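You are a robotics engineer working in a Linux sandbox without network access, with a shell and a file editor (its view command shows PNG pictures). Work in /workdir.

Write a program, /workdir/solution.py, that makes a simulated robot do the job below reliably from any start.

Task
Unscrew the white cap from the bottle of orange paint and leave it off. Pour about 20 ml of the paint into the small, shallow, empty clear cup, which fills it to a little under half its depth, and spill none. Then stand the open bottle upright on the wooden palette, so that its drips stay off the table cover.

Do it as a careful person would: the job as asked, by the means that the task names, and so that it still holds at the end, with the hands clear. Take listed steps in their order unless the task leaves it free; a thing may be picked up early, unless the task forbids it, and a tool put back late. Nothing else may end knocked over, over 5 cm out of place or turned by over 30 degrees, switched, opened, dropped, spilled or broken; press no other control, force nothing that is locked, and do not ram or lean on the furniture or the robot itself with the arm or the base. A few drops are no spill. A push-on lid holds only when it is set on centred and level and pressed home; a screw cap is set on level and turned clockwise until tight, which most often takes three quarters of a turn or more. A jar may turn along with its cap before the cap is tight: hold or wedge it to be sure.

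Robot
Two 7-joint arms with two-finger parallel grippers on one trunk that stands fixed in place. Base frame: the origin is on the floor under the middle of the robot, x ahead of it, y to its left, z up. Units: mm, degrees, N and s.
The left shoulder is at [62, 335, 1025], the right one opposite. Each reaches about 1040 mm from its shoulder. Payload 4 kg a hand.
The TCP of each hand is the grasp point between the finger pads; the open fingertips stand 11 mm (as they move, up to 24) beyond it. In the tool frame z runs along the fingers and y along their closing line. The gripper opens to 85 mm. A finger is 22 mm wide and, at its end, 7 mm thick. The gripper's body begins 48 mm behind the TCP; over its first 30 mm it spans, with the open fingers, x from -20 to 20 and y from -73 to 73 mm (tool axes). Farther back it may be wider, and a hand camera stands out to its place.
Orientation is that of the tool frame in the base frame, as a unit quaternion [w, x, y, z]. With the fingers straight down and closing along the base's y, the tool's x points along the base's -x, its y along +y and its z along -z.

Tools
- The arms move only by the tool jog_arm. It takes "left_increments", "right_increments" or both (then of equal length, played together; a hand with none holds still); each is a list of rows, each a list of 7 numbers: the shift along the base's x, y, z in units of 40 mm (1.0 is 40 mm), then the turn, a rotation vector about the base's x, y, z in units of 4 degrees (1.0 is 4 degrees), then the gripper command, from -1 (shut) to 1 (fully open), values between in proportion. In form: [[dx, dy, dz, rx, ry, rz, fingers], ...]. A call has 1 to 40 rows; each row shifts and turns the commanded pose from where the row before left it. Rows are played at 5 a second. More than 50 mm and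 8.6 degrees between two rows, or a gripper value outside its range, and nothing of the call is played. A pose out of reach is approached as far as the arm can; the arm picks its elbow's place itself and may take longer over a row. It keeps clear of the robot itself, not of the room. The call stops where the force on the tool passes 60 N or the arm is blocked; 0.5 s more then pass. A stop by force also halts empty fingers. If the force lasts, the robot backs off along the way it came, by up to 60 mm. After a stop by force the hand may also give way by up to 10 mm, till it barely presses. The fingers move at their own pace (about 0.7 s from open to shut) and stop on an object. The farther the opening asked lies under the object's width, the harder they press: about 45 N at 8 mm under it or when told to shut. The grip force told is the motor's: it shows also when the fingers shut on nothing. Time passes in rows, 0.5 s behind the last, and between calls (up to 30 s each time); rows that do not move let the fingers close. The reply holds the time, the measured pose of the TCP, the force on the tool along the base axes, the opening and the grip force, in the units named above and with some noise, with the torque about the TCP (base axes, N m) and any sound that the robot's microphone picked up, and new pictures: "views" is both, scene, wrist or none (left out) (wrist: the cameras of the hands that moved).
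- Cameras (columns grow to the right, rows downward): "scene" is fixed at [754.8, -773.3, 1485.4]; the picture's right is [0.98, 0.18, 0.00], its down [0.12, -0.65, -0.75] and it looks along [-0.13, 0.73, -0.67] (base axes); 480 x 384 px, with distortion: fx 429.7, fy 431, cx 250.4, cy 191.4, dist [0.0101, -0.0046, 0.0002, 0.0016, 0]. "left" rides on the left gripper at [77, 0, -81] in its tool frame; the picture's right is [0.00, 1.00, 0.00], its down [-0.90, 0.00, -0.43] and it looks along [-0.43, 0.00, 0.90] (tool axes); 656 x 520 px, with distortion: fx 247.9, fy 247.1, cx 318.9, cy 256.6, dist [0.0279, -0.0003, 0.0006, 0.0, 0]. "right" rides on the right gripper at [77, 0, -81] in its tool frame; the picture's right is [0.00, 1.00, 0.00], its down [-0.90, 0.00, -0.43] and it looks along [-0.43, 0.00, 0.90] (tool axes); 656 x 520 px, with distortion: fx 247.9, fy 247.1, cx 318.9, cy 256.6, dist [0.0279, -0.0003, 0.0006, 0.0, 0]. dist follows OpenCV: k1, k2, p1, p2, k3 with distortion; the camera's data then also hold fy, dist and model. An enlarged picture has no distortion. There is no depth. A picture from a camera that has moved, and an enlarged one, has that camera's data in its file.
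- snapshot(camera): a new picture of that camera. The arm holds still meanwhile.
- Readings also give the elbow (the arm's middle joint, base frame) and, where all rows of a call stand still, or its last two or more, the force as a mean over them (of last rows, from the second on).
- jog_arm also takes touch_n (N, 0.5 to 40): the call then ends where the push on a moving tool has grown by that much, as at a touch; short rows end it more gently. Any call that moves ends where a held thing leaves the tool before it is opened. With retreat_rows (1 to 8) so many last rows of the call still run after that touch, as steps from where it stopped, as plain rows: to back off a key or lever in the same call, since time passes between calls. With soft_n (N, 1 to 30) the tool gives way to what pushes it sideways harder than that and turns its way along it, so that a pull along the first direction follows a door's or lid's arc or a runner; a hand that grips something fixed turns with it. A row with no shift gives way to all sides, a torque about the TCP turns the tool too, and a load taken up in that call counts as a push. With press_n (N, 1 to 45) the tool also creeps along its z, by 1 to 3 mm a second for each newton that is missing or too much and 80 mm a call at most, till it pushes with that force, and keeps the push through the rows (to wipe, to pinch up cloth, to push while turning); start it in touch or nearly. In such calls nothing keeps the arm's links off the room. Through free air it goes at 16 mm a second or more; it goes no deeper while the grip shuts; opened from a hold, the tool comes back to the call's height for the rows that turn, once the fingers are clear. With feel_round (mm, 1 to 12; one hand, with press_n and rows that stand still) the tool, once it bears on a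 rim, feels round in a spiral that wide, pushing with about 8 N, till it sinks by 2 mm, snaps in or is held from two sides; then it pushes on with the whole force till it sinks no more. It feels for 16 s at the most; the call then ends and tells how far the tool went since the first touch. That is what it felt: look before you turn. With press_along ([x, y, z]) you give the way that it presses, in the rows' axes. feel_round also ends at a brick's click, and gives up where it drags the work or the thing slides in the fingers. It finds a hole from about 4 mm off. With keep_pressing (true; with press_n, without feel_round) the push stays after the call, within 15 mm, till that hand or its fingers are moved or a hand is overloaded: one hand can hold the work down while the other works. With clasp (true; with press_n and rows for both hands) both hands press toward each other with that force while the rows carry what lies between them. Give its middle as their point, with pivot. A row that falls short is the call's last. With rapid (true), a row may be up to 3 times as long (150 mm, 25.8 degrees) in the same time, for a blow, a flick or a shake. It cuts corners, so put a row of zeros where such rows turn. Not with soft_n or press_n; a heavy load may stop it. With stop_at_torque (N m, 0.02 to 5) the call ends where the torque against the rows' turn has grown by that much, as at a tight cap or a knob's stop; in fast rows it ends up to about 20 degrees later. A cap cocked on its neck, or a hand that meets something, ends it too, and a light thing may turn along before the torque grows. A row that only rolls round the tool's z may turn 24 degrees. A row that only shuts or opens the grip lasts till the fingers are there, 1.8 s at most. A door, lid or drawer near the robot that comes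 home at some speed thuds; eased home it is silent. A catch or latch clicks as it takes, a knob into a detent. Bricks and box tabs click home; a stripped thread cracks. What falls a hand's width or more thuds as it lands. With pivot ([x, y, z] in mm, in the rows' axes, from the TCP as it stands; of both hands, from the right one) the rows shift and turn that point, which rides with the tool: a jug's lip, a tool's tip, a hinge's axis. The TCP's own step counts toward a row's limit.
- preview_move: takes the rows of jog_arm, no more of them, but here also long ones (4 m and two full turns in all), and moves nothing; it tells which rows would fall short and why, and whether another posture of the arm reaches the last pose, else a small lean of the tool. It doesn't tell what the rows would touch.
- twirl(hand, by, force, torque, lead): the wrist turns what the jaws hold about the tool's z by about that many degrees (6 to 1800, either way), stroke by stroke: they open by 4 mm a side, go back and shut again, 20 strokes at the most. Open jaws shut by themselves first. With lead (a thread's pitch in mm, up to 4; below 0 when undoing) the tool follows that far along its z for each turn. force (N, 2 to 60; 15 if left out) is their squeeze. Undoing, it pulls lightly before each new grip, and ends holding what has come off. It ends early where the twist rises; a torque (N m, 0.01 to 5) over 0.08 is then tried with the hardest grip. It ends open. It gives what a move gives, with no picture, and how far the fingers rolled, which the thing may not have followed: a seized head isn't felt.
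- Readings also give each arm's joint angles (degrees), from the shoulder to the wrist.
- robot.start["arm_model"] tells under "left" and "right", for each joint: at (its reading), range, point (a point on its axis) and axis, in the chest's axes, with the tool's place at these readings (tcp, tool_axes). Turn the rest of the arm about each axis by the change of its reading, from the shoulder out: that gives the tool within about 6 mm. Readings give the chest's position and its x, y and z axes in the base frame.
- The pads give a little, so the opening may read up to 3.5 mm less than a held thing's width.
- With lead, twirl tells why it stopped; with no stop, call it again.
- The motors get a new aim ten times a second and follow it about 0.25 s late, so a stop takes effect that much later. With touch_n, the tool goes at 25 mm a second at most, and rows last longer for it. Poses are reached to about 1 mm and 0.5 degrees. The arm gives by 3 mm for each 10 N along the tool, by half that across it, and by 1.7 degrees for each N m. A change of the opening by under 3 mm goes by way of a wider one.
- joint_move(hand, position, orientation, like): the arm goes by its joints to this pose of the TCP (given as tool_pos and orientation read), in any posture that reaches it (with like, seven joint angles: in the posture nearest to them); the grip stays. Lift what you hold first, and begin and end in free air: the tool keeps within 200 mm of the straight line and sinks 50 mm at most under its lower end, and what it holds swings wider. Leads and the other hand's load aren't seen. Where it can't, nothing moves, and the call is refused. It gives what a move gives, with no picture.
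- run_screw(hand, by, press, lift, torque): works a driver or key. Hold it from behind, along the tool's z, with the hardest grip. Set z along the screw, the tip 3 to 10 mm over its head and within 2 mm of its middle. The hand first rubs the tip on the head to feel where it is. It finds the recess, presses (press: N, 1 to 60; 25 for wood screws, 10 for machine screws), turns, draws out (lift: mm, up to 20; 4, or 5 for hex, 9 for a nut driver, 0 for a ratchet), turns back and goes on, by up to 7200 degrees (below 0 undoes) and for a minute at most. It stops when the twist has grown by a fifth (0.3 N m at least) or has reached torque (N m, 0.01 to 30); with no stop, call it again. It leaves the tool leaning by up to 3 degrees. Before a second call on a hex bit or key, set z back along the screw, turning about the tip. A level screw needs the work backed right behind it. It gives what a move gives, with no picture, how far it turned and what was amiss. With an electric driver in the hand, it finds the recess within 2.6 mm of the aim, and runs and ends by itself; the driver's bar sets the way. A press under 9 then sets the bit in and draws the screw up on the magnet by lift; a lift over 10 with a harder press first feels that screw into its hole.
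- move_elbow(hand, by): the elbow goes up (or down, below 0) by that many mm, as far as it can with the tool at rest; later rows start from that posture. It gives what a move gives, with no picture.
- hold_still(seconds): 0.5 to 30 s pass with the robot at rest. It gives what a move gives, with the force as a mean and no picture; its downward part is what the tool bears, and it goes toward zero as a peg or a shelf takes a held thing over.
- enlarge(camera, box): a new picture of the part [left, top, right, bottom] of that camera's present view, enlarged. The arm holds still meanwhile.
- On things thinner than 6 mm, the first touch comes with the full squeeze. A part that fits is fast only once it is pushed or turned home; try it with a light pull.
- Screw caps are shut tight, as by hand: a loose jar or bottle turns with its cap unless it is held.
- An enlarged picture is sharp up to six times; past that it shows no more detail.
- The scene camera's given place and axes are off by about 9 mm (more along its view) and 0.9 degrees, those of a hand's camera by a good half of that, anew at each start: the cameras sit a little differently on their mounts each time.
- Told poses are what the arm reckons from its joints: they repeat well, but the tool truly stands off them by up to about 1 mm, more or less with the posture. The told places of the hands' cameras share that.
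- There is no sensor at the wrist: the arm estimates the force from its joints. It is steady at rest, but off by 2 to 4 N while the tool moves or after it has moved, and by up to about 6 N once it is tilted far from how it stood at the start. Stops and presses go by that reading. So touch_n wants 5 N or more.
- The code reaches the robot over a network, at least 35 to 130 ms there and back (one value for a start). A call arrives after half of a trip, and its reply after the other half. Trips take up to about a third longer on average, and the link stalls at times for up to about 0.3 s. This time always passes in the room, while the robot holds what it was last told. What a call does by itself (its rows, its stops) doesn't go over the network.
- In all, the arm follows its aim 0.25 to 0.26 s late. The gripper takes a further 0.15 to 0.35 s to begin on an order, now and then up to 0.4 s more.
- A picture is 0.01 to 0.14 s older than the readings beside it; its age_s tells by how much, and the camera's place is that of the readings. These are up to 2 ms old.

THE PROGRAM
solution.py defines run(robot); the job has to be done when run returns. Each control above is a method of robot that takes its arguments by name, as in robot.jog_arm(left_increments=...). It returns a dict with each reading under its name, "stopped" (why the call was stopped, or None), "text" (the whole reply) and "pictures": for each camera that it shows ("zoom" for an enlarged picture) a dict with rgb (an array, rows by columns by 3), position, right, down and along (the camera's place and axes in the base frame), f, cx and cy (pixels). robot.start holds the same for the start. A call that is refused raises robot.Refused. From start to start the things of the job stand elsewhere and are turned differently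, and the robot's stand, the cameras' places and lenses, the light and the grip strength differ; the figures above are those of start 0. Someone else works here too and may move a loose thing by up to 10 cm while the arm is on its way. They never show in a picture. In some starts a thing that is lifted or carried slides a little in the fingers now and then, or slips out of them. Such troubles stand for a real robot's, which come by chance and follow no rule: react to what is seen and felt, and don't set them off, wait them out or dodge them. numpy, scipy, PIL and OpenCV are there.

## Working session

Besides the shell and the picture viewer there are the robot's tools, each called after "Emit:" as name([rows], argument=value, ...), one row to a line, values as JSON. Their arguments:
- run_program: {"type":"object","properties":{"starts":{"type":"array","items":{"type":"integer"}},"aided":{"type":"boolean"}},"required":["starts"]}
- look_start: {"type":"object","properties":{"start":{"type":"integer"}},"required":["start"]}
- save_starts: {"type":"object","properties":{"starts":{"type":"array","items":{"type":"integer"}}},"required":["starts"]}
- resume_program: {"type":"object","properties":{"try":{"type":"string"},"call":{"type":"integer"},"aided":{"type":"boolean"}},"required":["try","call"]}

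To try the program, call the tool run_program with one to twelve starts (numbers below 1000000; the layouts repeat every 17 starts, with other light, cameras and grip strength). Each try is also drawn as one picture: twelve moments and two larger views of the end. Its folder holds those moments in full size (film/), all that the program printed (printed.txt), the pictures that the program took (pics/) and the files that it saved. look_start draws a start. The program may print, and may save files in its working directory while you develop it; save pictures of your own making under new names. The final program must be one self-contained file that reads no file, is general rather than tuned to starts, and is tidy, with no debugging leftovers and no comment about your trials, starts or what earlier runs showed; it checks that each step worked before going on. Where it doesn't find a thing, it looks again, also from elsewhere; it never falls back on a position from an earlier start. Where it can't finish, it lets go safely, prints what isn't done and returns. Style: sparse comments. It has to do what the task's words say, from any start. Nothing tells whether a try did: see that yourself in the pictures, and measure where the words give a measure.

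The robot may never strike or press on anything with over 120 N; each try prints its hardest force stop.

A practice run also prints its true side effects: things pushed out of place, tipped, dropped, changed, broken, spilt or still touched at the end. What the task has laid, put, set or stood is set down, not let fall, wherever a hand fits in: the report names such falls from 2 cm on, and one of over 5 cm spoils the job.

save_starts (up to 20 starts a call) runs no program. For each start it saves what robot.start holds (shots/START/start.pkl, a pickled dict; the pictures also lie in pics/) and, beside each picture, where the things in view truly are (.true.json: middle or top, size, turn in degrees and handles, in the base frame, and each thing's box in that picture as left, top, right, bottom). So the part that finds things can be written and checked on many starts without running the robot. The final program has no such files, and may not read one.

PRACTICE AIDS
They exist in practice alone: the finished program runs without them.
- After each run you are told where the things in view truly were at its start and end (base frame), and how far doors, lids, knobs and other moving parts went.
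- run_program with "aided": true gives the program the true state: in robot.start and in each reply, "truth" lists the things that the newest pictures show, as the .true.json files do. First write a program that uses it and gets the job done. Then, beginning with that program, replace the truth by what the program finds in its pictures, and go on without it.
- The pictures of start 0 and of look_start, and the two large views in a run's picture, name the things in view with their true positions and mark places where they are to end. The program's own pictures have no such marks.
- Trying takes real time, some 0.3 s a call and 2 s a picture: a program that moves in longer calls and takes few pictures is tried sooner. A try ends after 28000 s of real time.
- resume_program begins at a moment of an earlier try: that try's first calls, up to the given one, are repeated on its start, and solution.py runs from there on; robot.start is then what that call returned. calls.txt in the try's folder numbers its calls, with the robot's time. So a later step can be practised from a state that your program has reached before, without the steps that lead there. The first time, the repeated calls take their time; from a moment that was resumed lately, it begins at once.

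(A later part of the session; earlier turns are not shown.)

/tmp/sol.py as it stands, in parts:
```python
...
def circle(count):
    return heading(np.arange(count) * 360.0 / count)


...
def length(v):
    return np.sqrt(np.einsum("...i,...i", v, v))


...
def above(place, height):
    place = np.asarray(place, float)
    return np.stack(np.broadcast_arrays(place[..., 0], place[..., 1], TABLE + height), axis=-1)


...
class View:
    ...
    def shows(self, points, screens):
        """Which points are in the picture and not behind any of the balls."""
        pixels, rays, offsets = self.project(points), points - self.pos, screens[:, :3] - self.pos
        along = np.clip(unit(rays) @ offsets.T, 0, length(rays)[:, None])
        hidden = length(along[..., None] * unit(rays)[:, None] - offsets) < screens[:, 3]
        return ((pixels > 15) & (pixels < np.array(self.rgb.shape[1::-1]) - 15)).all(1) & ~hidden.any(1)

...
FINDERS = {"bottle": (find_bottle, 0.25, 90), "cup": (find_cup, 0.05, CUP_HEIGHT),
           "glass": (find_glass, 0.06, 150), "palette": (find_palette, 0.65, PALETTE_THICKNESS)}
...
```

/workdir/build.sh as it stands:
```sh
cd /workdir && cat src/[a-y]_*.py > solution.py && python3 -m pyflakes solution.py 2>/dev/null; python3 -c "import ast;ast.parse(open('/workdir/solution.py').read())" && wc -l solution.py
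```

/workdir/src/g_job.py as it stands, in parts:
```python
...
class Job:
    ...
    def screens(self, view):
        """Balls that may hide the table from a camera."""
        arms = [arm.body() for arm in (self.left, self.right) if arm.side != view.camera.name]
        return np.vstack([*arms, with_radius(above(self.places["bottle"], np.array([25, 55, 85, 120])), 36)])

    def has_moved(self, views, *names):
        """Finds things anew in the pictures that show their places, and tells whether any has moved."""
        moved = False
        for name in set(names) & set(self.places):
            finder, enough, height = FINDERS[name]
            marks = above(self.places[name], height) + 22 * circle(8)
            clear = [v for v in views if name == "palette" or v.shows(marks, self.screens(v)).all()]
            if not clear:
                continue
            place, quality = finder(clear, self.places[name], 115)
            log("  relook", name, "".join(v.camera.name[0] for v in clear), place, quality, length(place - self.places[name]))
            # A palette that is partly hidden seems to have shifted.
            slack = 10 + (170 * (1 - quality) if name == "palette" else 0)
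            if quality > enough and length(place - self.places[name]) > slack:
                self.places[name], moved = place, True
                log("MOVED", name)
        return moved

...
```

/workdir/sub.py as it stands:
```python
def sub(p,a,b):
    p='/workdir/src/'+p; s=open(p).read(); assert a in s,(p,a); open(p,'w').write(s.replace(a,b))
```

```bash
cd /workdir && cat > t32.py <<'EOF'
import pickle,numpy as np
np.set_printoptions(precision=3,suppress=True,linewidth=200)
r=pickle.load(open('/tmp/t31.pkl','rb'))
P=[0,1,5,25,50,75,95,99,100]
for name,enough in (('cup',0.05),('glass',0.06)):
  for kind in ('here','moved'):
    L=[x for x in r if x[2]==name and x[3]==kind]; A=np.array([x[4:] for x in L],float)
    qn,en,qw,ew,sw,st,dn,dw=A.T
    print(name,kind,len(A)); print('  near q',np.percentile(qn,P)); print('  wide right q',np.percentile(qw[ew<10],P),(ew<10).sum()); 
    if (ew>10).any(): print('  wide wrong q',np.percentile(qw[ew>10],P),(ew>10).sum(), ' shown:',np.percentile(qw[(ew>10)&(sw>0)],P) if ((ew>10)&(sw>0)).any() else None)
    for x in L:
        if x[6]>0.75*enough and x[7]>10: print('    ',x[:2],np.array(x[4:],float))
EOF
python3 t32.py
```

```text
cup here 1075
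  near q [-0.001  0.057  0.082  0.124  0.14   0.149  0.15   0.15   0.15 ]
  wide right q [0.054 0.077 0.095 0.121 0.137 0.147 0.15  0.15  0.15 ] 692
  wide wrong q [-0.     0.007  0.009  0.013  0.015  0.018  0.028  0.03   0.031] 383  shown: [-0.     0.007  0.009  0.012  0.015  0.017  0.028  0.03   0.031]
cup moved 992
  near q [-0.016 -0.014 -0.01  -0.005 -0.002  0.003  0.012  0.014  0.019]
  wide right q [0.039 0.06  0.092 0.119 0.134 0.146 0.15  0.15  0.15 ] 617
  wide wrong q [0.002 0.005 0.009 0.012 0.015 0.02  0.031 0.036 0.047] 375  shown: [0.002 0.006 0.009 0.012 0.015 0.019 0.031 0.035 0.039]
     ('ns/015_start3', '191_left') [ -0.005  89.926   0.039 174.366   1.      1.      5.372  99.624]
     ('/016_start103', '044_left') [ -0.004  74.223   0.047 154.495   0.      1.      7.94  111.08 ]
glass here 1023
  near q [-0.019 -0.003  0.022  0.077  0.102  0.118  0.133  0.149  0.15 ]
  wide right q [0.031 0.036 0.068 0.091 0.107 0.121 0.134 0.149 0.15 ] 870
  wide wrong q [0.015 0.017 0.023 0.03  0.034 0.039 0.051 0.056 0.062] 153  shown: [0.015 0.017 0.022 0.029 0.033 0.037 0.049 0.053 0.054]
     ('ns/015_start8', '246_left') [ 0.053  0.854  0.048 66.276  1.     1.     0.854 66.276]
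     ('ns/015_start8', '249_left') [ 0.05   0.672  0.053 49.732  1.     1.     0.672 49.732]
     ('ns/015_start8', '255_left') [ 0.051  0.215  0.051 49.225  1.     1.     0.215 49.225]
     ('ns/015_start8', '265_left') [ 0.052  0.467  0.052 65.775  1.     1.     0.467 65.775]
     ('/016_start100', '249_left') [ 0.029  3.25   0.051 72.999  1.     1.     3.25  72.999]
     ('/016_start100', '258_left') [ 0.037  3.647  0.049 74.084  1.     1.     3.647 74.084]
     ('/016_start100', '266_left') [ 0.037  2.791  0.054 73.233  1.     1.     2.791 73.233]
     ('/016_start103', '204_left') [ 0.042  9.872  0.047 54.415  0.     1.     9.872 54.415]
     ('/016_start111', '028_left') [ 0.1    1.414  0.047 64.125  1.     1.     1.414 64.125]
     ('/016_start111', '031_left') [ 0.1    1.621  0.049 64.177  1.     1.     1.621 64.177]
     ('/019_start103', '213_left') [ 0.026  6.108  0.049 54.44   0.     1.     6.108 54.44 ]
     ('/019_start103', '220_left') [ 0.023  7.994  0.055 54.142  0.     1.     7.994 54.142]
     ('/019_start103', '226_left') [ 0.021  5.14   0.05  53.921  0.     1.     5.14  53.921]
     ('/019_start103', '229_left') [ 0.023  4.549  0.057 54.057  0.     1.     4.549 54.057]
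     ('/019_start103', '232_left') [ 0.021  5.218  0.052 54.183  0.     1.     5.218 54.183]
     ('020_start2004', '079_left') [  0.076   0.268   0.047 122.652   0.      1.      0.268 122.652]
     ('020_start2004', '083_left') [  0.076   0.185   0.062 127.117   0.      1.      0.185 127.117]
glass moved 988
  near q [-0.016 -0.012 -0.008 -0.001  0.005  0.011  0.021  0.032  0.042]
  wide right q [0.028 0.048 0.068 0.091 0.107 0.121 0.134 0.149 0.15 ] 856
  wide wrong q [0.018 0.019 0.022 0.028 0.034 0.04  0.05  0.057 0.059] 132  shown: [0.018 0.018 0.022 0.028 0.032 0.039 0.048 0.051 0.053]
     ('ns/015_start8', '246_left') [  0.011  90.545   0.048  66.193   1.      1.      9.244 101.646]
     ('ns/015_start8', '252_left') [-0.    74.179  0.052 49.868  1.     1.     2.758 55.799]
     ('/016_start100', '249_left') [ -0.002  90.685   0.046  72.196   1.      1.      4.407 104.952]
     ('/016_start100', '258_left') [ -0.003 101.675   0.049  73.981   1.      1.      8.927 137.498]
     ('/016_start100', '266_left') [ 0.016 54.724  0.053 73.243  1.     1.     7.37  97.305]
     ('/016_start105', '180_left') [  0.014  69.48    0.051 185.954   0.      0.      3.206 131.291]
     ('/016_start106', '175_left') [  0.003  64.368   0.059 164.162   0.      0.      5.31   96.119]
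     ('/019_start103', '213_left') [ 0.001 89.295  0.049 54.518  0.     1.     4.532 94.776]
     ('/019_start103', '229_left') [  0.004  54.728   0.057  54.071   0.      1.      4.842 106.041]
     ('/019_start107', '102_left') [  0.007  43.346   0.048 167.226   1.      1.      8.016 155.469]
     ('020_start2001', '243_left') [  0.004  95.578   0.049 198.712   0.      1.      7.857 117.792]
     ('020_start2002', '048_left') [ 0.019 53.716  0.045 68.1    1.     1.     6.026 20.238]
     ('020_start2006', '223_left') [ 0.007 66.887  0.046 39.753  1.     1.     1.325 67.677]
     ('020_start2006', '226_left') [-0.005 86.616  0.048 39.695  1.     1.     9.284 56.933]
     ('020_start2006', '235_left') [ 0.009 42.884  0.048 39.509  1.     1.     3.996 32.403]
     ('020_start2006', '237_left') [-0.01  75.757  0.049 39.48   1.     1.     2.785 47.849]
     ('020_start2008', '245_left') [  0.006  89.91    0.057 181.309   0.      1.      2.937 109.325]
     ('020_start2011', '203_left') [  0.001  39.588   0.049 143.372   1.      0.      5.751 107.639]
     ('020_start2011', '212_left') [  0.011  48.936   0.05  143.428   1.      0.      6.593  90.096]
```

```bash
cd /workdir && python3 - <<'EOF'
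from sub import sub
sub('g_job.py', '''    def has_moved(self, views, *names):
        """Finds things anew in the pictures that show their places, and tells whether any has moved."""
        moved = False
        for name in set(names) & set(self.places):
            finder, enough, height = FINDERS[name]
            marks = above(self.places[name], height) + 22 * circle(8)
            clear = [v for v in views if name == "palette" or v.shows(marks, self.screens(v)).all()]
            if not clear:
                continue
            place, quality = finder(clear, self.places[name], 115)
''', '''    def showing(self, views, name, place):
        marks = above(place, FINDERS[name][2]) + 22 * circle(8)
        return [v for v in views if name == "palette" or v.shows(marks, self.screens(v)).all()]

    def has_moved(self, views, *names):
        """Looks for things at their places, then round about if they are gone, and tells whether any has moved."""
        moved = False
        for name in set(names) & set(self.places):
            finder, enough, _ = FINDERS[name]
            clear = self.showing(views, name, self.places[name])
            if not clear:
                continue
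            place, quality = finder(clear, self.places[name], 4)
            if quality < enough / 2:
                place, quality = finder(clear, self.places[name], 115)
''')
sub('g_job.py', '''            if quality > enough and length(place - self.places[name]) > slack:
''', '''            if quality > enough and length(place - self.places[name]) > slack and self.showing(clear, name, place):
''')
EOF
cat > t33.py <<'EOF'
import pickle,numpy as np
r=pickle.load(open('/tmp/t31.pkl','rb'))
for name,enough in (('cup',0.05),('glass',0.06)):
  for kind in ('here','moved'):
    A=np.array([x[4:] for x in r if x[2]==name and x[3]==kind],float)
    qn,en,qw,ew,sw,st,dn,dw=A.T
    near=qn>=enough/2
    q=np.where(near,qn,qw); e=np.where(near,en,ew); d=np.where(near,dn,dw); s=np.where(near,1,sw)
    flag=(q>enough)&(d>10)&(s>0)
    print(name,kind,len(A),'flagged',flag.sum(),'wrong',(flag&(e>10)).sum(),'max e',e[flag].max() if flag.any() else None,'max wrong q',q[(e>10)&(d>10)&(s>0)].max(initial=0))
EOF
python3 t33.py
```

```text
cup here 1075 flagged 0 wrong 0 max e None max wrong q 0.01834281161427498
cup moved 992 flagged 608 wrong 0 max e 6.301843091542773 max wrong q 0.03896278142929077
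glass here 1023 flagged 0 wrong 0 max e None max wrong q 0.05139042064547539
glass moved 988 flagged 814 wrong 0 max e 4.4085317321727375 max wrong q 0.05349471792578697
```

```bash
cd /workdir && cat > zz.py <<'EOF'
import sys,glob,cv2,numpy as np
ims=[]
for d in sorted(glob.glob(f'/workdir/runs/{sys.argv[1]}_*'),key=lambda d:int(d.split('start')[1])):
    z=sorted(glob.glob(d+'/pics/*zoom*.png'))
    im=cv2.resize(cv2.imread(z[-1]),(320,280),interpolation=cv2.INTER_AREA) if z else np.zeros((280,320,3),np.uint8)
    f=cv2.imread(d+'/film.png')[600:,70:570]
    im=np.vstack([im,cv2.resize(f,(320,256),interpolation=cv2.INTER_AREA)])
    cv2.putText(im,d.split('start')[1],(5,20),0,0.7,(0,255,0),2); ims.append(im)
while len(ims)%6: ims.append(np.zeros_like(ims[0]))
cv2.imwrite('m.png',np.vstack([np.hstack(ims[i:i+6]) for i in range(0,len(ims),6)]))
EOF
python3 zz.py 020; for d in runs/020_*; do echo $d $(grep -c twirl $d/calls.txt) $(grep -c enlarge $d/calls.txt) $(grep -c hold_still $d/calls.txt) $(grep -c joint_move $d/calls.txt); done
```

```text
runs/020_start2001 1 29 1 3
runs/020_start2002 1 30 1 2
runs/020_start2003 1 30 1 2
runs/020_start2004 1 0 0 2
runs/020_start2005 1 29 1 2
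runs/020_start2006 1 31 1 2
runs/020_start2007 1 32 1 2
runs/020_start2008 1 31 1 2
runs/020_start2009 1 30 1 2
runs/020_start2010 1 28 1 2
runs/020_start2011 1 29 1 2
runs/020_start2012 1 30 1 2
```

View /workdir/m.png

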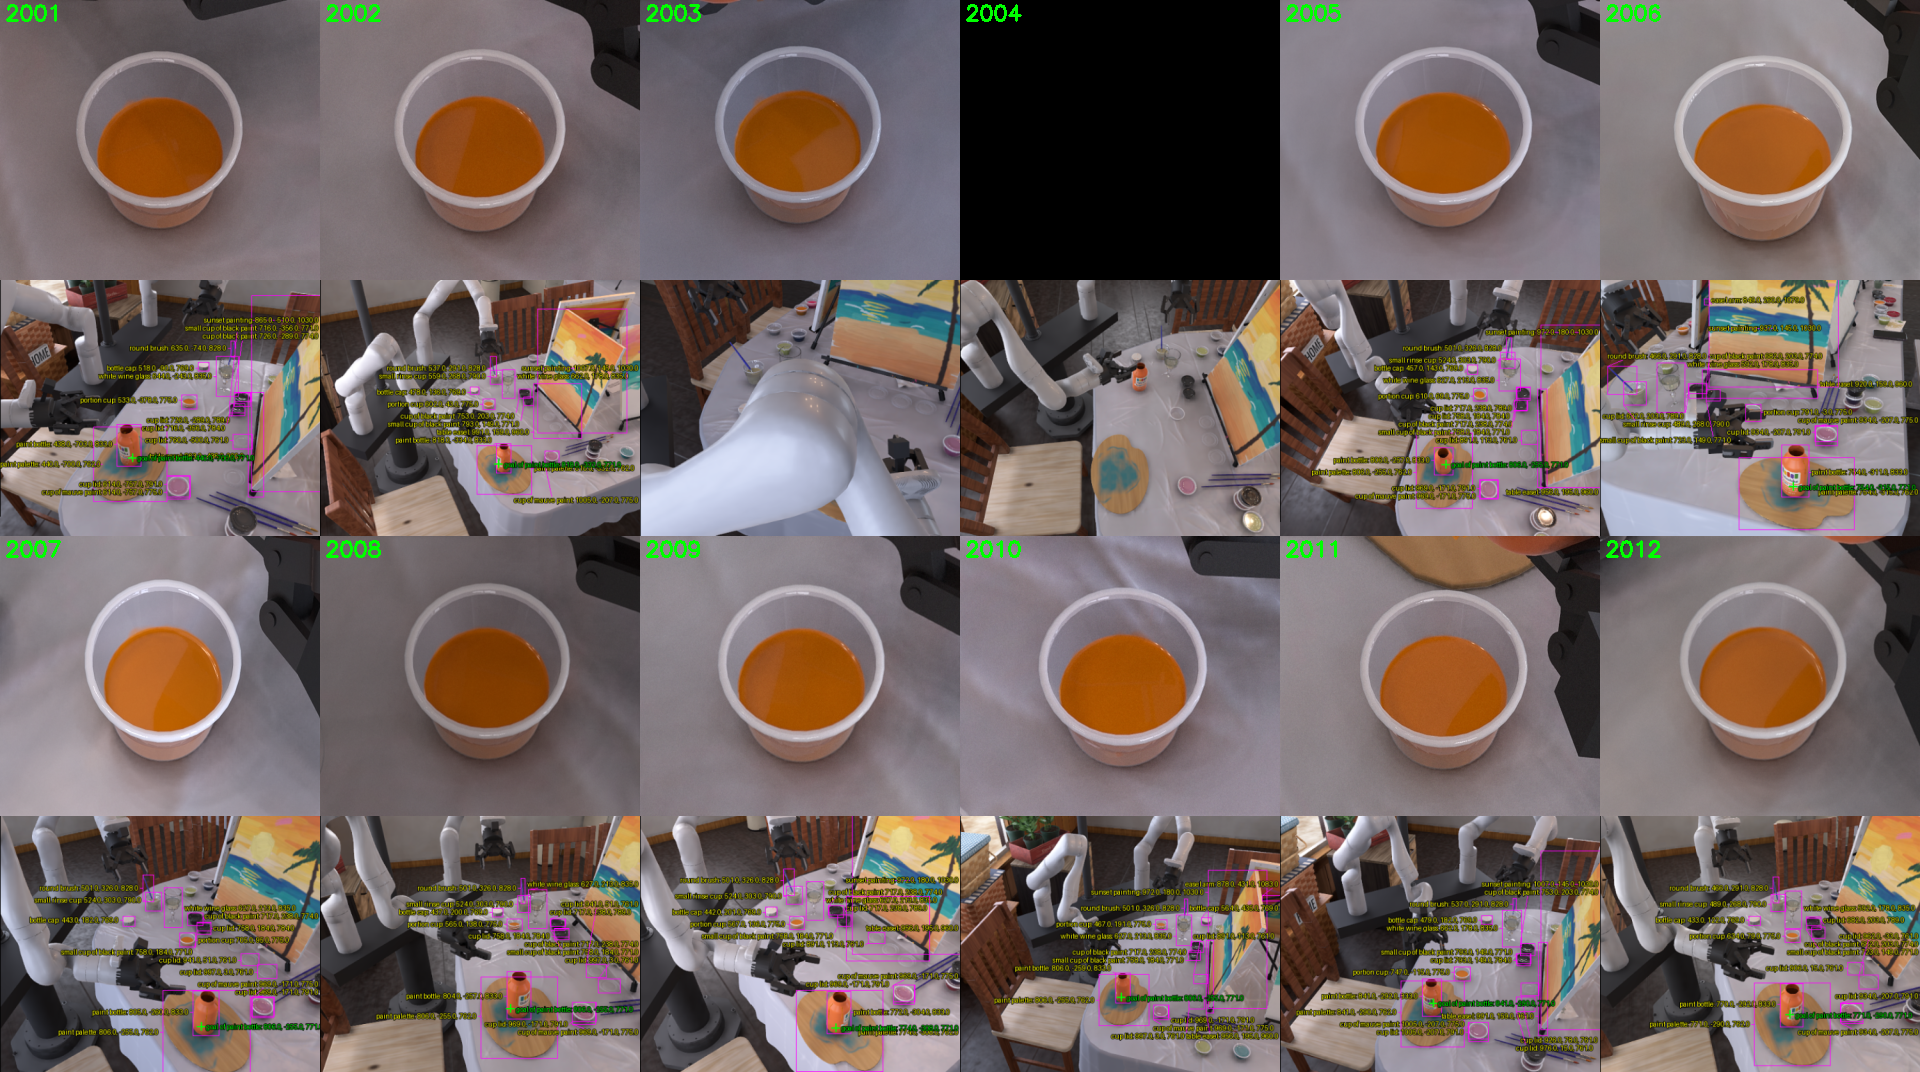

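View /workdir/runs/020_start2003/film.png

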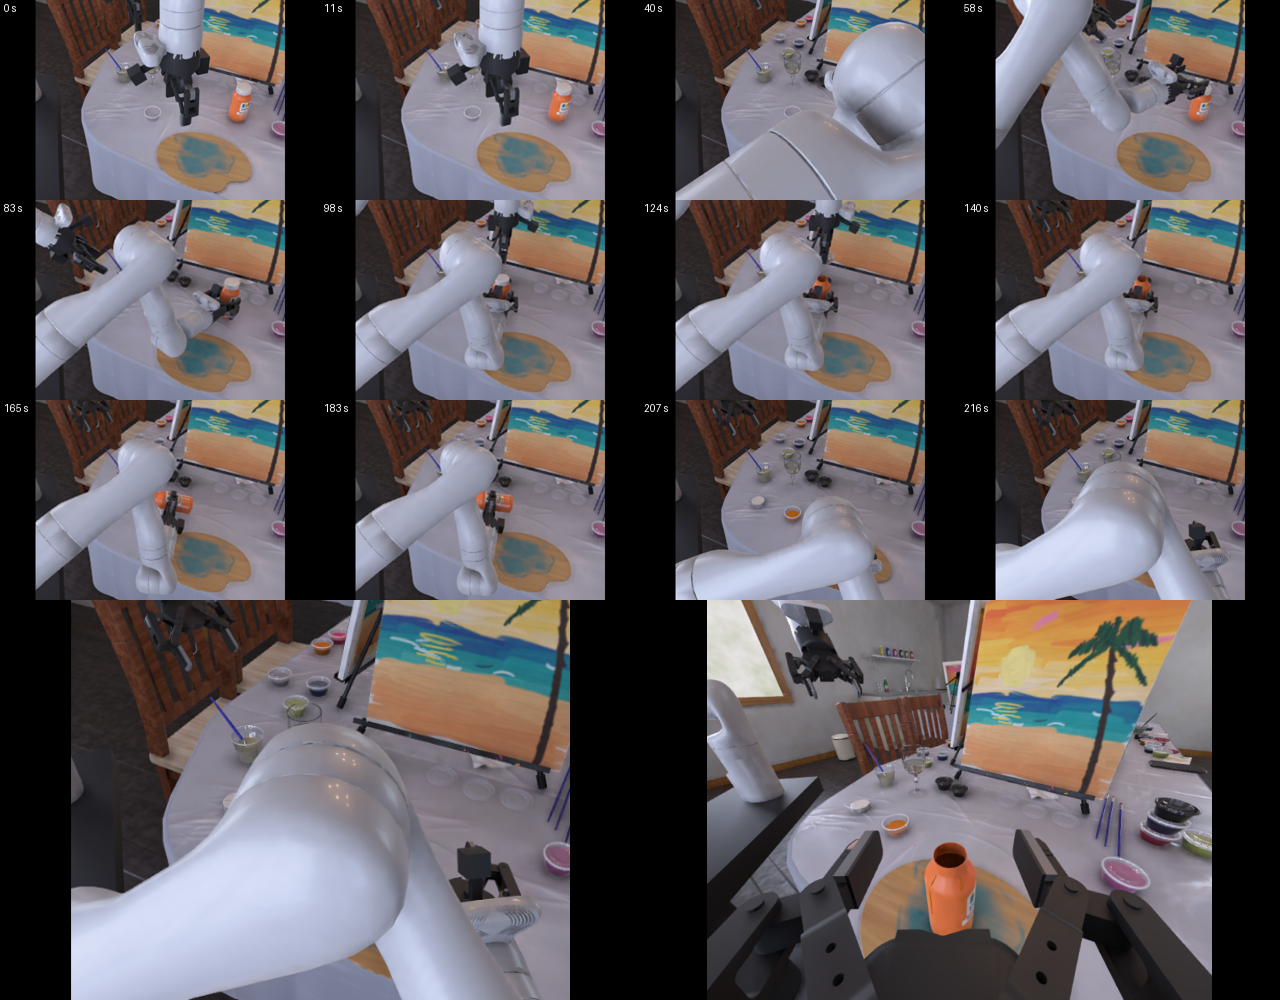

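```bash
cd /workdir && mv src/x_inject.py src/z_inject.py && sh build.sh
```

```text
1397 solution.py
```

Emit:
run_program(starts=[2004,3001,3002,3003,3004,3005,3006,3007,3008,3009,3010,3011])

```text
start 2004: the program ran to its end; ended at 246 s after 208 calls; force stops 0; side effects: none; picture: runs/022_start2004/film.png
truly, at the start (base frame, mm): paint bottle middle [718.0, 112.0, 829.0], turned 56.0 degrees; portion cup middle [849.0, 56.0, 775.0], turned -139.0 degrees; paint palette middle [819.0, -276.0, 762.0], turned 133.0 degrees; round brush middle [572.0, 326.0, 828.0], turned -45.0 degrees; small rinse cup middle [595.0, 303.0, 790.0], turned 135.0 degrees; white wine glass middle [698.0, 213.0, 835.0], turned 135.0 degrees; bottle cap middle [718.0, 112.0, 892.0], turned 56.0 degrees; cup lid middle [788.0, 238.0, 789.0], turned 58.0 degrees; cup of black paint middle [788.0, 238.0, 774.0], turned 58.0 degrees; cup of lime paint middle [740.0, 448.0, 775.0], turned -81.0 degrees; cup lid middle [829.0, 184.0, 784.0], turned 22.0 degrees; small cup of black paint middle [829.0, 184.0, 771.0], turned 22.0 degrees
truly, at the end (base frame, mm): paint bottle middle [819.0, -282.0, 833.0], turned -30.0 degrees; portion cup middle [849.0, 56.0, 775.0], turned -139.0 degrees; paint palette middle [819.0, -276.0, 762.0], turned 133.0 degrees; white wine glass middle [698.0, 213.0, 835.0], turned 135.0 degrees; cup lid middle [788.0, 238.0, 789.0], turned 58.0 degrees; round brush middle [572.0, 326.0, 828.0], turned -45.0 degrees; cup lid middle [829.0, 184.0, 784.0], turned 22.0 degrees; small rinse cup middle [595.0, 303.0, 790.0], turned 135.0 degrees; cup of black paint middle [788.0, 238.0, 774.0], turned 58.0 degrees; bottle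 cap middle [508.0, 212.0, 769.0], turned -40.0 degrees; small cup of black paint middle [829.0, 184.0, 771.0], turned 22.0 degrees; cup lid middle [1040.0, -171.0, 791.0], turned 20.0 degrees; cup of mauve paint middle [1040.0, -171.0, 775.0], turned 20.0 degrees; table easel middle [1026.0, 195.0, 960.0], turned -44.0 degrees; sunset painting middle [1043.0, 180.0, 1030.0], turned -44.0 degrees; cup lid middle [962.0, 113.0, 761.0], turned 136.0 degrees
truly, parts that move: easel arm turns from 26 (shut) to 100 (open) degrees: 63 at the start, 63 to 63 on the way, 63 at the end; easel arm turns from 26 (shut) to 100 (open) degrees: 63 at the start, 63 to 63 on the way, 63 at the end; easel arm turns from 26 (shut) to 100 (open) degrees: 63 at the start, 63 to 63 on the way, 63 at the end
Done: the cap is off, the cup holds about 19.6 ml and the bottle stands on the palette.

start 3001: the program ran to its end; ended at 229 s after 218 calls; force stops 0; side effects: none; picture: runs/022_start3001/film.png
truly, at the start (base frame, mm): paint bottle middle [933.0, -105.0, 829.0], turned -75.0 degrees; portion cup middle [647.0, -1.0, 775.0], turned 45.0 degrees; paint palette middle [841.0, -290.0, 762.0], turned 135.0 degrees; round brush middle [537.0, 291.0, 828.0], turned -45.0 degrees; white wine glass middle [662.0, 178.0, 835.0], turned 135.0 degrees; small rinse cup middle [559.0, 268.0, 790.0], turned 135.0 degrees; cup lid middle [753.0, 203.0, 789.0], turned 58.0 degrees; cup of black paint middle [753.0, 203.0, 774.0], turned 58.0 degrees; cup lid middle [793.0, 149.0, 784.0], turned 22.0 degrees
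truly, at the end (base frame, mm): paint bottle middle [841.0, -294.0, 833.0], turned -85.0 degrees; portion cup middle [647.0, -1.0, 775.0], turned 45.0 degrees; paint palette middle [841.0, -290.0, 762.0], turned 135.0 degrees; white wine glass middle [662.0, 178.0, 835.0], turned 135.0 degrees; cup lid middle [1005.0, -207.0, 791.0], turned 20.0 degrees; bottle cap middle [480.0, 141.0, 769.0], turned 76.0 degrees; round brush middle [537.0, 291.0, 828.0], turned -45.0 degrees; cup lid middle [753.0, 203.0, 789.0], turned 58.0 degrees; cup of mauve paint middle [1005.0, -207.0, 775.0], turned 20.0 degrees; small rinse cup middle [559.0, 268.0, 790.0], turned 135.0 degrees; cup of black paint middle [753.0, 203.0, 774.0], turned 58.0 degrees; small cup of black paint middle [793.0, 149.0, 771.0], turned 22.0 degrees; table easel middle [991.0, 159.0, 960.0], turned -44.0 degrees; sunset painting middle [1007.0, 145.0, 1030.0], turned -44.0 degrees; cup lid middle [926.0, 78.0, 761.0], turned 136.0 degrees; cup lid middle [976.0, 15.0, 761.0], turned 177.0 degrees
truly, parts that move: easel arm turns from 26 (shut) to 100 (open) degrees: 63 at the start, 63 to 63 on the way, 63 at the end
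Done: the cap is off, the cup holds about 20.9 ml and the bottle stands on the palette.

start 3002: the program ran to its end; ended at 289 s after 274 calls; force stops 0; side effects: none; picture: runs/022_start3002/film.png
truly, at the start (base frame, mm): paint bottle middle [554.0, -512.0, 829.0], turned -172.0 degrees; portion cup middle [510.0, -234.0, 775.0], turned 68.0 degrees; paint palette middle [366.0, -702.0, 762.0], turned 90.0 degrees; bottle cap middle [554.0, -512.0, 892.0], turned -172.0 degrees; round brush middle [585.0, -74.0, 828.0], turned -90.0 degrees; small rinse cup middle [585.0, -106.0, 790.0], turned 90.0 degrees; cup lid middle [564.0, -757.0, 791.0], turned -25.0 degrees; sunset painting middle [815.0, -510.0, 1030.0], turned -89.0 degrees; white wine glass middle [594.0, -243.0, 835.0], turned 90.0 degrees; cup of mauve paint middle [564.0, -757.0, 775.0], turned -25.0 degrees; table easel middle [813.0, -488.0, 960.0], turned -89.0 degrees; cup lid middle [701.0, -579.0, 761.0], turned 132.0 degrees; cup lid middle [710.0, -500.0, 761.0], turned 91.0 degrees; cup lid middle [666.0, -356.0, 784.0], turned -23.0 degrees; cup lid middle [707.0, -653.0, 761.0], turned -164.0 degrees; small cup of black paint middle [666.0, -356.0, 771.0], turned -23.0 degrees
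truly, at the end (base frame, mm): paint bottle middle [385.0, -706.0, 833.0], turned 137.0 degrees; portion cup middle [510.0, -234.0, 775.0], turned 68.0 degrees; paint palette middle [366.0, -702.0, 762.0], turned 90.0 degrees; cup lid middle [564.0, -757.0, 791.0], turned -25.0 degrees; cup of mauve paint middle [564.0, -757.0, 775.0], turned -25.0 degrees
truly, parts that move: easel arm turns from 26 (shut) to 100 (open) degrees: 63 at the start, 63 to 63 on the way, 63 at the end
Done: the cap is off, the cup holds about 19.5 ml and the bottle stands on the palette.

start 3003: the program ran to its end; ended at 257 s after 249 calls; force stops 0; side effects: none; picture: runs/022_start3003/film.png
truly, at the start (base frame, mm): paint bottle middle [648.0, -546.0, 829.0], turned -84.0 degrees; portion cup middle [547.0, -419.0, 775.0], turned -166.0 degrees; paint palette middle [422.0, -689.0, 762.0], turned -90.0 degrees; round brush middle [635.0, -124.0, 828.0], turned -90.0 degrees; small rinse cup middle [635.0, -156.0, 790.0], turned 90.0 degrees; white wine glass middle [644.0, -293.0, 835.0], turned 90.0 degrees; cup lid middle [840.0, -157.0, 791.0], turned -126.0 degrees
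truly, at the end (base frame, mm): paint bottle middle [424.0, -684.0, 833.0], turned -75.0 degrees; portion cup middle [547.0, -419.0, 775.0], turned -166.0 degrees; paint palette middle [422.0, -689.0, 762.0], turned -90.0 degrees; white wine glass middle [644.0, -293.0, 835.0], turned 90.0 degrees; round brush middle [635.0, -124.0, 828.0], turned -90.0 degrees; small rinse cup middle [635.0, -156.0, 790.0], turned 90.0 degrees; bottle cap middle [538.0, -112.0, 769.0], turned -144.0 degrees; cup lid middle [614.0, -807.0, 791.0], turned -25.0 degrees; cup of mauve paint middle [614.0, -807.0, 775.0], turned -25.0 degrees; cup lid middle [726.0, -339.0, 789.0], turned 13.0 degrees; cup of black paint middle [726.0, -339.0, 774.0], turned 13.0 degrees; cup lid middle [716.0, -406.0, 784.0], turned -23.0 degrees; small cup of black paint middle [716.0, -406.0, 771.0], turned -23.0 degrees; easel arm middle [885.0, -416.0, 1079.0], turned to 63.0 degrees (shut 26.0, open 100.0); cup lid middle [840.0, -157.0, 791.0], turned -126.0 degrees
truly, parts that move: easel arm turns from 26 (shut) to 100 (open) degrees: 63 at the start, 63 to 63 on the way, 63 at the end
Done: the cap is off, the cup holds about 19.5 ml and the bottle stands on the palette.

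start 3004: the program ran to its end; ended at 246 s after 241 calls; force stops 0; side effects: none; picture: runs/022_start3004/film.png
truly, at the start (base frame, mm): paint bottle middle [682.0, -449.0, 829.0], turned -6.0 degrees; portion cup middle [533.0, -378.0, 775.0], turned 48.0 degrees; paint palette middle [440.0, -700.0, 762.0], turned 90.0 degrees; round brush middle [635.0, -74.0, 828.0], turned -90.0 degrees; small rinse cup middle [635.0, -106.0, 790.0], turned 90.0 degrees; white wine glass middle [644.0, -242.0, 835.0], turned 90.0 degrees; bottle cap middle [682.0, -449.0, 892.0], turned -6.0 degrees; cup lid middle [840.0, -106.0, 791.0], turned -126.0 degrees; cup of lime paint middle [840.0, -106.0, 775.0], turned -126.0 degrees; cup lid middle [726.0, -289.0, 789.0], turned 13.0 degrees
truly, at the end (base frame, mm): paint bottle middle [439.0, -702.0, 833.0], turned -6.0 degrees; portion cup middle [533.0, -378.0, 775.0], turned 48.0 degrees; paint palette middle [440.0, -700.0, 762.0], turned 90.0 degrees; white wine glass middle [644.0, -242.0, 835.0], turned 90.0 degrees; cup lid middle [615.0, -756.0, 791.0], turned -25.0 degrees; cup of mauve paint middle [615.0, -756.0, 775.0], turned -25.0 degrees; round brush middle [635.0, -74.0, 828.0], turned -90.0 degrees; small rinse cup middle [635.0, -106.0, 790.0], turned 90.0 degrees; bottle cap middle [530.0, -89.0, 769.0], turned -78.0 degrees; cup lid middle [726.0, -289.0, 789.0], turned 13.0 degrees; cup lid middle [717.0, -355.0, 784.0], turned -23.0 degrees; cup of black paint middle [726.0, -289.0, 774.0], turned 13.0 degrees; small cup of black paint middle [717.0, -355.0, 771.0], turned -23.0 degrees; easel arm middle [885.0, -366.0, 1079.0], turned to 63.0 degrees (shut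 26.0, open 100.0); table easel middle [864.0, -488.0, 960.0], turned -89.0 degrees; sunset painting middle [865.0, -510.0, 1030.0], turned -89.0 degrees
truly, parts that move: easel arm turns from 26 (shut) to 100 (open) degrees: 63 at the start, 63 to 63 on the way, 63 at the end; easel arm turns from 26 (shut) to 100 (open) degrees: 63 at the start, 63 to 63 on the way, 63 at the end; easel arm turns from 26 (shut) to 100 (open) degrees: 63 at the start, 63 to 63 on the way, 63 at the end
Done: the cap is off, the cup holds about 19.7 ml and the bottle stands on the palette.

start 3005: the program ran to its end; ended at 246 s after 207 calls; force stops 0; side effects: none; picture: runs/022_start3005/film.png
truly, at the start (base frame, mm): paint bottle middle [757.0, 2.0, 829.0], turned -6.0 degrees; portion cup middle [602.0, 43.0, 775.0], turned 158.0 degrees; paint palette middle [818.0, -332.0, 762.0], turned 142.0 degrees; round brush middle [537.0, 291.0, 828.0], turned -45.0 degrees; small rinse cup middle [559.0, 268.0, 790.0], turned 135.0 degrees; white wine glass middle [662.0, 178.0, 835.0], turned 135.0 degrees; bottle cap middle [757.0, 2.0, 892.0], turned -6.0 degrees; cup lid middle [753.0, 203.0, 789.0], turned 58.0 degrees; cup of black paint middle [753.0, 203.0, 774.0], turned 58.0 degrees
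truly, at the end (base frame, mm): paint bottle middle [819.0, -335.0, 833.0], turned -46.0 degrees; portion cup middle [602.0, 43.0, 775.0], turned 158.0 degrees; paint palette middle [818.0, -332.0, 762.0], turned 142.0 degrees; white wine glass middle [662.0, 178.0, 835.0], turned 135.0 degrees; bottle cap middle [475.0, 130.0, 769.0], turned -72.0 degrees; cup lid middle [753.0, 203.0, 789.0], turned 58.0 degrees; cup lid middle [793.0, 149.0, 784.0], turned 22.0 degrees; round brush middle [537.0, 291.0, 828.0], turned -45.0 degrees; cup lid middle [1005.0, -207.0, 791.0], turned 20.0 degrees; small rinse cup middle [559.0, 268.0, 790.0], turned 135.0 degrees; small cup of black paint middle [793.0, 149.0, 771.0], turned 22.0 degrees; cup of black paint middle [753.0, 203.0, 774.0], turned 58.0 degrees; cup of mauve paint middle [1005.0, -207.0, 775.0], turned 20.0 degrees; table easel middle [991.0, 159.0, 960.0], turned -44.0 degrees; sunset painting middle [1007.0, 145.0, 1030.0], turned -44.0 degrees; cup lid middle [926.0, 78.0, 761.0], turned 136.0 degrees
truly, parts that move: easel arm turns from 26 (shut) to 100 (open) degrees: 63 at the start, 63 to 63 on the way, 63 at the end
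Done: the cap is off, the cup holds about 19.7 ml and the bottle stands on the palette.

start 3006: the program ran to its end; ended at 202 s after 195 calls; force stops 0; side effects: none; picture: runs/022_start3006/film.png
truly, at the start (base frame, mm): paint bottle middle [800.0, -54.0, 829.0], turned 20.0 degrees; portion cup middle [503.0, 40.0, 775.0], turned 32.0 degrees; paint palette middle [600.0, -189.0, 762.0], turned -37.0 degrees; white wine glass middle [556.0, 213.0, 835.0], turned 135.0 degrees; round brush middle [431.0, 326.0, 828.0], turned -45.0 degrees; small rinse cup middle [453.0, 303.0, 790.0], turned 135.0 degrees; cup lid middle [647.0, 238.0, 789.0], turned 58.0 degrees; cup of black paint middle [647.0, 238.0, 774.0], turned 58.0 degrees; easel arm middle [814.0, 296.0, 1079.0], turned to 63.0 degrees (shut 26.0, open 100.0); cup lid middle [687.0, 184.0, 784.0], turned 22.0 degrees; small cup of black paint middle [687.0, 184.0, 771.0], turned 22.0 degrees; cup lid middle [599.0, 448.0, 791.0], turned -81.0 degrees
truly, at the end (base frame, mm): paint bottle middle [597.0, -184.0, 833.0], turned 65.0 degrees; portion cup middle [503.0, 40.0, 775.0], turned 32.0 degrees; paint palette middle [600.0, -189.0, 762.0], turned -37.0 degrees; round brush middle [431.0, 326.0, 828.0], turned -45.0 degrees; white wine glass middle [556.0, 213.0, 835.0], turned 135.0 degrees; small rinse cup middle [453.0, 303.0, 790.0], turned 135.0 degrees; bottle cap middle [388.0, 151.0, 769.0], turned 131.0 degrees; cup lid middle [647.0, 238.0, 789.0], turned 58.0 degrees; cup of black paint middle [647.0, 238.0, 774.0], turned 58.0 degrees; cup lid middle [899.0, -171.0, 791.0], turned 20.0 degrees; cup of mauve paint middle [899.0, -171.0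, 775.0], turned 20.0 degrees; cup lid middle [687.0, 184.0, 784.0], turned 22.0 degrees; cup lid middle [599.0, 448.0, 791.0], turned -81.0 degrees; small cup of black paint middle [687.0, 184.0, 771.0], turned 22.0 degrees; cup of lime paint middle [599.0, 448.0, 775.0], turned -81.0 degrees; easel arm middle [814.0, 296.0, 1079.0], turned to 63.0 degrees (shut 26.0, open 100.0)
truly, parts that move: easel arm turns from 26 (shut) to 100 (open) degrees: 63 at the start, 63 to 63 on the way, 63 at the end
Done: the cap is off, the cup holds about 19.4 ml and the bottle stands on the palette.

start 3007: the program ran to its end; ended at 228 s after 207 calls; force stops 0; side effects: none; picture: runs/022_start3007/film.png
truly, at the start (base frame, mm): paint bottle middle [718.0, 112.0, 829.0], turned 56.0 degrees; portion cup middle [849.0, 56.0, 775.0], turned -139.0 degrees; paint palette middle [819.0, -276.0, 762.0], turned 133.0 degrees; round brush middle [572.0, 326.0, 828.0], turned -45.0 degrees; small rinse cup middle [595.0, 303.0, 790.0], turned 135.0 degrees; bottle cap middle [718.0, 112.0, 892.0], turned 56.0 degrees; white wine glass middle [698.0, 213.0, 835.0], turned 135.0 degrees
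truly, at the end (base frame, mm): 
truly, parts that move: easel arm turns from 26 (shut) to 100 (open) degrees: 63 at the start, 63 to 63 on the way, 63 at the end
Done: the cap is off, the cup holds about 20.7 ml and the bottle stands on the palette.

start 3008: the program ran to its end; ended at 238 s after 199 calls; force stops 0; side effects: none; picture: runs/022_start3008/film.png
truly, at the start (base frame, mm): paint bottle middle [691.0, -71.0, 829.0], turned -158.0 degrees; portion cup middle [610.0, 69.0, 775.0], turned 84.0 degrees; paint palette middle [806.0, -255.0, 762.0], turned 135.0 degrees; white wine glass middle [627.0, 213.0, 835.0], turned 135.0 degrees; round brush middle [501.0, 326.0, 828.0], turned -45.0 degrees; small rinse cup middle [524.0, 303.0, 790.0], turned 135.0 degrees; bottle cap middle [691.0, -71.0, 892.0], turned -158.0 degrees; cup lid middle [717.0, 238.0, 789.0], turned 58.0 degrees; cup of black paint middle [717.0, 238.0, 774.0], turned 58.0 degrees; cup lid middle [758.0, 184.0, 784.0], turned 22.0 degrees; small cup of black paint middle [758.0, 184.0, 771.0], turned 22.0 degrees
truly, at the end (base frame, mm): paint bottle middle [805.0, -257.0, 833.0], turned 162.0 degrees; portion cup middle [610.0, 69.0, 775.0], turned 84.0 degrees; paint palette middle [806.0, -255.0, 762.0], turned 135.0 degrees; white wine glass middle [627.0, 213.0, 835.0], turned 135.0 degrees; bottle cap middle [453.0, 145.0, 769.0], turned 126.0 degrees; cup lid middle [969.0, -171.0, 791.0], turned 20.0 degrees; round brush middle [501.0, 326.0, 828.0], turned -45.0 degrees; cup lid middle [717.0, 238.0, 789.0], turned 58.0 degrees; cup lid middle [758.0, 184.0, 784.0], turned 22.0 degrees; cup of mauve paint middle [969.0, -171.0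, 775.0], turned 20.0 degrees; small rinse cup middle [524.0, 303.0, 790.0], turned 135.0 degrees; cup of black paint middle [717.0, 238.0, 774.0], turned 58.0 degrees; small cup of black paint middle [758.0, 184.0, 771.0], turned 22.0 degrees; easel arm middle [885.0, 296.0, 1079.0], turned to 63.0 degrees (shut 26.0, open 100.0); table easel middle [956.0, 195.0, 960.0], turned -44.0 degrees; sunset painting middle [972.0, 180.0, 1030.0], turned -44.0 degrees
truly, parts that move: easel arm turns from 26 (shut) to 100 (open) degrees: 63 at the start, 63 to 63 on the way, 63 at the end; easel arm turns from 26 (shut) to 100 (open) degrees: 63 at the start, 63 to 63 on the way, 63 at the end; easel arm turns from 26 (shut) to 100 (open) degrees: 63 at the start, 63 to 63 on the way, 63 at the end
Done: the cap is off, the cup holds about 19.4 ml and the bottle stands on the palette.

start 3009: the program ran to its end; ended at 160 s after 121 calls; force stops 2, the hardest at 91 N; side effects: bottle orange/cap tipped; bottle orange/cap is still touched; picture: runs/022_start3009/film.png
truly, at the start (base frame, mm): paint bottle middle [880.0, -79.0, 829.0], turned -34.0 degrees; portion cup middle [791.0, -3.0, 775.0], turned -156.0 degrees; paint palette middle [754.0, -315.0, 762.0], turned -47.0 degrees; white wine glass middle [592.0, 178.0, 835.0], turned 135.0 degrees; round brush middle [466.0, 291.0, 828.0], turned -45.0 degrees; small rinse cup middle [489.0, 268.0, 790.0], turned 135.0 degrees; cup lid middle [682.0, 203.0, 789.0], turned 58.0 degrees; easel arm middle [849.0, 260.0, 1079.0], turned to 63.0 degrees (shut 26.0, open 100.0); cup of black paint middle [682.0, 203.0, 774.0], turned 58.0 degrees; cup lid middle [723.0, 149.0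, 784.0], turned 22.0 degrees
truly, at the end (base frame, mm): paint bottle middle [752.0, -310.0, 833.0], turned -65.0 degrees; portion cup middle [791.0, -3.0, 775.0], turned -156.0 degrees; paint palette middle [754.0, -315.0, 762.0], turned -47.0 degrees; bottle cap middle [630.0, 92.0, 1047.0], turned 46.0 degrees; white wine glass middle [599.0, 167.0, 835.0], turned 133.0 degrees; cup lid middle [682.0, 203.0, 789.0], turned 58.0 degrees; cup lid middle [723.0, 149.0, 784.0], turned 22.0 degrees; small cup of black paint middle [723.0, 149.0, 771.0], turned 22.0 degrees; cup of black paint middle [682.0, 203.0, 774.0], turned 58.0 degrees; sunset painting middle [937.0, 145.0, 1030.0], turned -44.0 degrees; table easel middle [920.0, 159.0, 960.0], turned -44.0 degrees; cup lid middle [934.0, -207.0, 791.0], turned 20.0 degrees; cup of mauve paint middle [934.0, -207.0, 775.0], turned 20.0 degrees; cup lid middle [855.0, 78.0, 761.0], turned 136.0 degrees; cup lid middle [906.0, 15.0, 761.0], turned 177.0 degrees; cup lid middle [962.0, -33.0, 761.0], turned -119.0 degrees
truly, parts that move: easel arm turns from 26 (shut) to 100 (open) degrees: 63 at the start, 63 to 63 on the way, 63 at the end
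Trouble: the left hand did not get where it should: stopped in row 6 (left hand): the force on the tool passed its limit at 91 N (the readings are from after the stop); the commanded pose is now the measured one
Not done: pouring 20 ml.

start 3010: the program ran to its end; ended at 204 s after 206 calls; force stops 0; side effects: none; picture: runs/022_start3010/film.png
truly, at the start (base frame, mm): paint bottle middle [826.0, 27.0, 829.0], turned 163.0 degrees; portion cup middle [705.0, 95.0, 775.0], turned -175.0 degrees; paint palette middle [806.0, -255.0, 762.0], turned 135.0 degrees; round brush middle [501.0, 326.0, 828.0], turned -45.0 degrees; white wine glass middle [627.0, 213.0, 835.0], turned 135.0 degrees; small rinse cup middle [524.0, 303.0, 790.0], turned 135.0 degrees; bottle cap middle [826.0, 27.0, 892.0], turned 163.0 degrees; cup lid middle [717.0, 238.0, 789.0], turned 58.0 degrees
truly, at the end (base frame, mm): paint bottle middle [803.0, -258.0, 833.0], turned 150.0 degrees; portion cup middle [705.0, 95.0, 775.0], turned -175.0 degrees; paint palette middle [806.0, -255.0, 762.0], turned 135.0 degrees; white wine glass middle [627.0, 213.0, 835.0], turned 135.0 degrees; bottle cap middle [436.0, 193.0, 769.0], turned -50.0 degrees; cup lid middle [969.0, -171.0, 791.0], turned 20.0 degrees; cup of mauve paint middle [969.0, -171.0, 775.0], turned 20.0 degrees; round brush middle [501.0, 326.0, 828.0], turned -45.0 degrees; small rinse cup middle [524.0, 303.0, 790.0], turned 135.0 degrees; cup lid middle [717.0, 238.0, 789.0], turned 58.0 degrees; cup lid middle [758.0, 184.0, 784.0], turned 22.0 degrees; cup of black paint middle [717.0, 238.0, 774.0], turned 58.0 degrees; small cup of black paint middle [758.0, 184.0, 771.0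], turned 22.0 degrees; cup lid middle [997.0, 3.0, 761.0], turned -119.0 degrees; cup lid middle [941.0, 51.0, 761.0], turned 177.0 degrees
truly, parts that move: easel arm turns from 26 (shut) to 100 (open) degrees: 63 at the start, 63 to 63 on the way, 63 at the end; easel arm turns from 26 (shut) to 100 (open) degrees: 63 at the start, 63 to 63 on the way, 63 at the end; easel arm turns from 26 (shut) to 100 (open) degrees: 63 at the start, 63 to 63 on the way, 63 at the end
Done: the cap is off, the cup holds about 20.8 ml and the bottle stands on the palette.

start 3011: the program ran to its end; ended at 212 s after 203 calls; force stops 0; side effects: none; picture: runs/022_start3011/film.png
truly, at the start (base frame, mm): paint bottle middle [689.0, -62.0, 829.0], turned 130.0 degrees; portion cup middle [565.0, 138.0, 775.0], turned 127.0 degrees; paint palette middle [806.0, -255.0, 762.0], turned 135.0 degrees; bottle cap middle [689.0, -62.0, 892.0], turned 130.0 degrees; round brush middle [501.0, 326.0, 828.0], turned -45.0 degrees; white wine glass middle [627.0, 213.0, 835.0], turned 135.0 degrees; small rinse cup middle [524.0, 303.0, 790.0], turned 135.0 degrees; cup lid middle [717.0, 238.0, 789.0], turned 58.0 degrees; cup of black paint middle [717.0, 238.0, 774.0], turned 58.0 degrees
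truly, at the end (base frame, mm): paint bottle middle [803.0, -260.0, 833.0], turned 90.0 degrees; portion cup middle [565.0, 138.0, 775.0], turned 127.0 degrees; paint palette middle [806.0, -255.0, 762.0], turned 135.0 degrees; white wine glass middle [627.0, 213.0, 835.0], turned 135.0 degrees; bottle cap middle [440.0, 199.0, 769.0], turned -119.0 degrees; cup lid middle [969.0, -171.0, 791.0], turned 20.0 degrees; cup of mauve paint middle [969.0, -171.0, 775.0], turned 20.0 degrees; round brush middle [501.0, 326.0, 828.0], turned -45.0 degrees; small rinse cup middle [524.0, 303.0, 790.0], turned 135.0 degrees; cup lid middle [717.0, 238.0, 789.0], turned 58.0 degrees; cup lid middle [758.0, 184.0, 784.0], turned 22.0 degrees; cup of black paint middle [717.0, 238.0, 774.0], turned 58.0 degrees; small cup of black paint middle [758.0, 184.0, 771.0], turned 22.0 degrees; cup lid middle [997.0, 3.0, 761.0], turned -119.0 degrees; cup lid middle [941.0, 51.0, 761.0], turned 177.0 degrees
truly, parts that move: easel arm turns from 26 (shut) to 100 (open) degrees: 63 at the start, 63 to 63 on the way, 63 at the end
Done: the cap is off, the cup holds about 20.4 ml and the bottle stands on the palette.
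```

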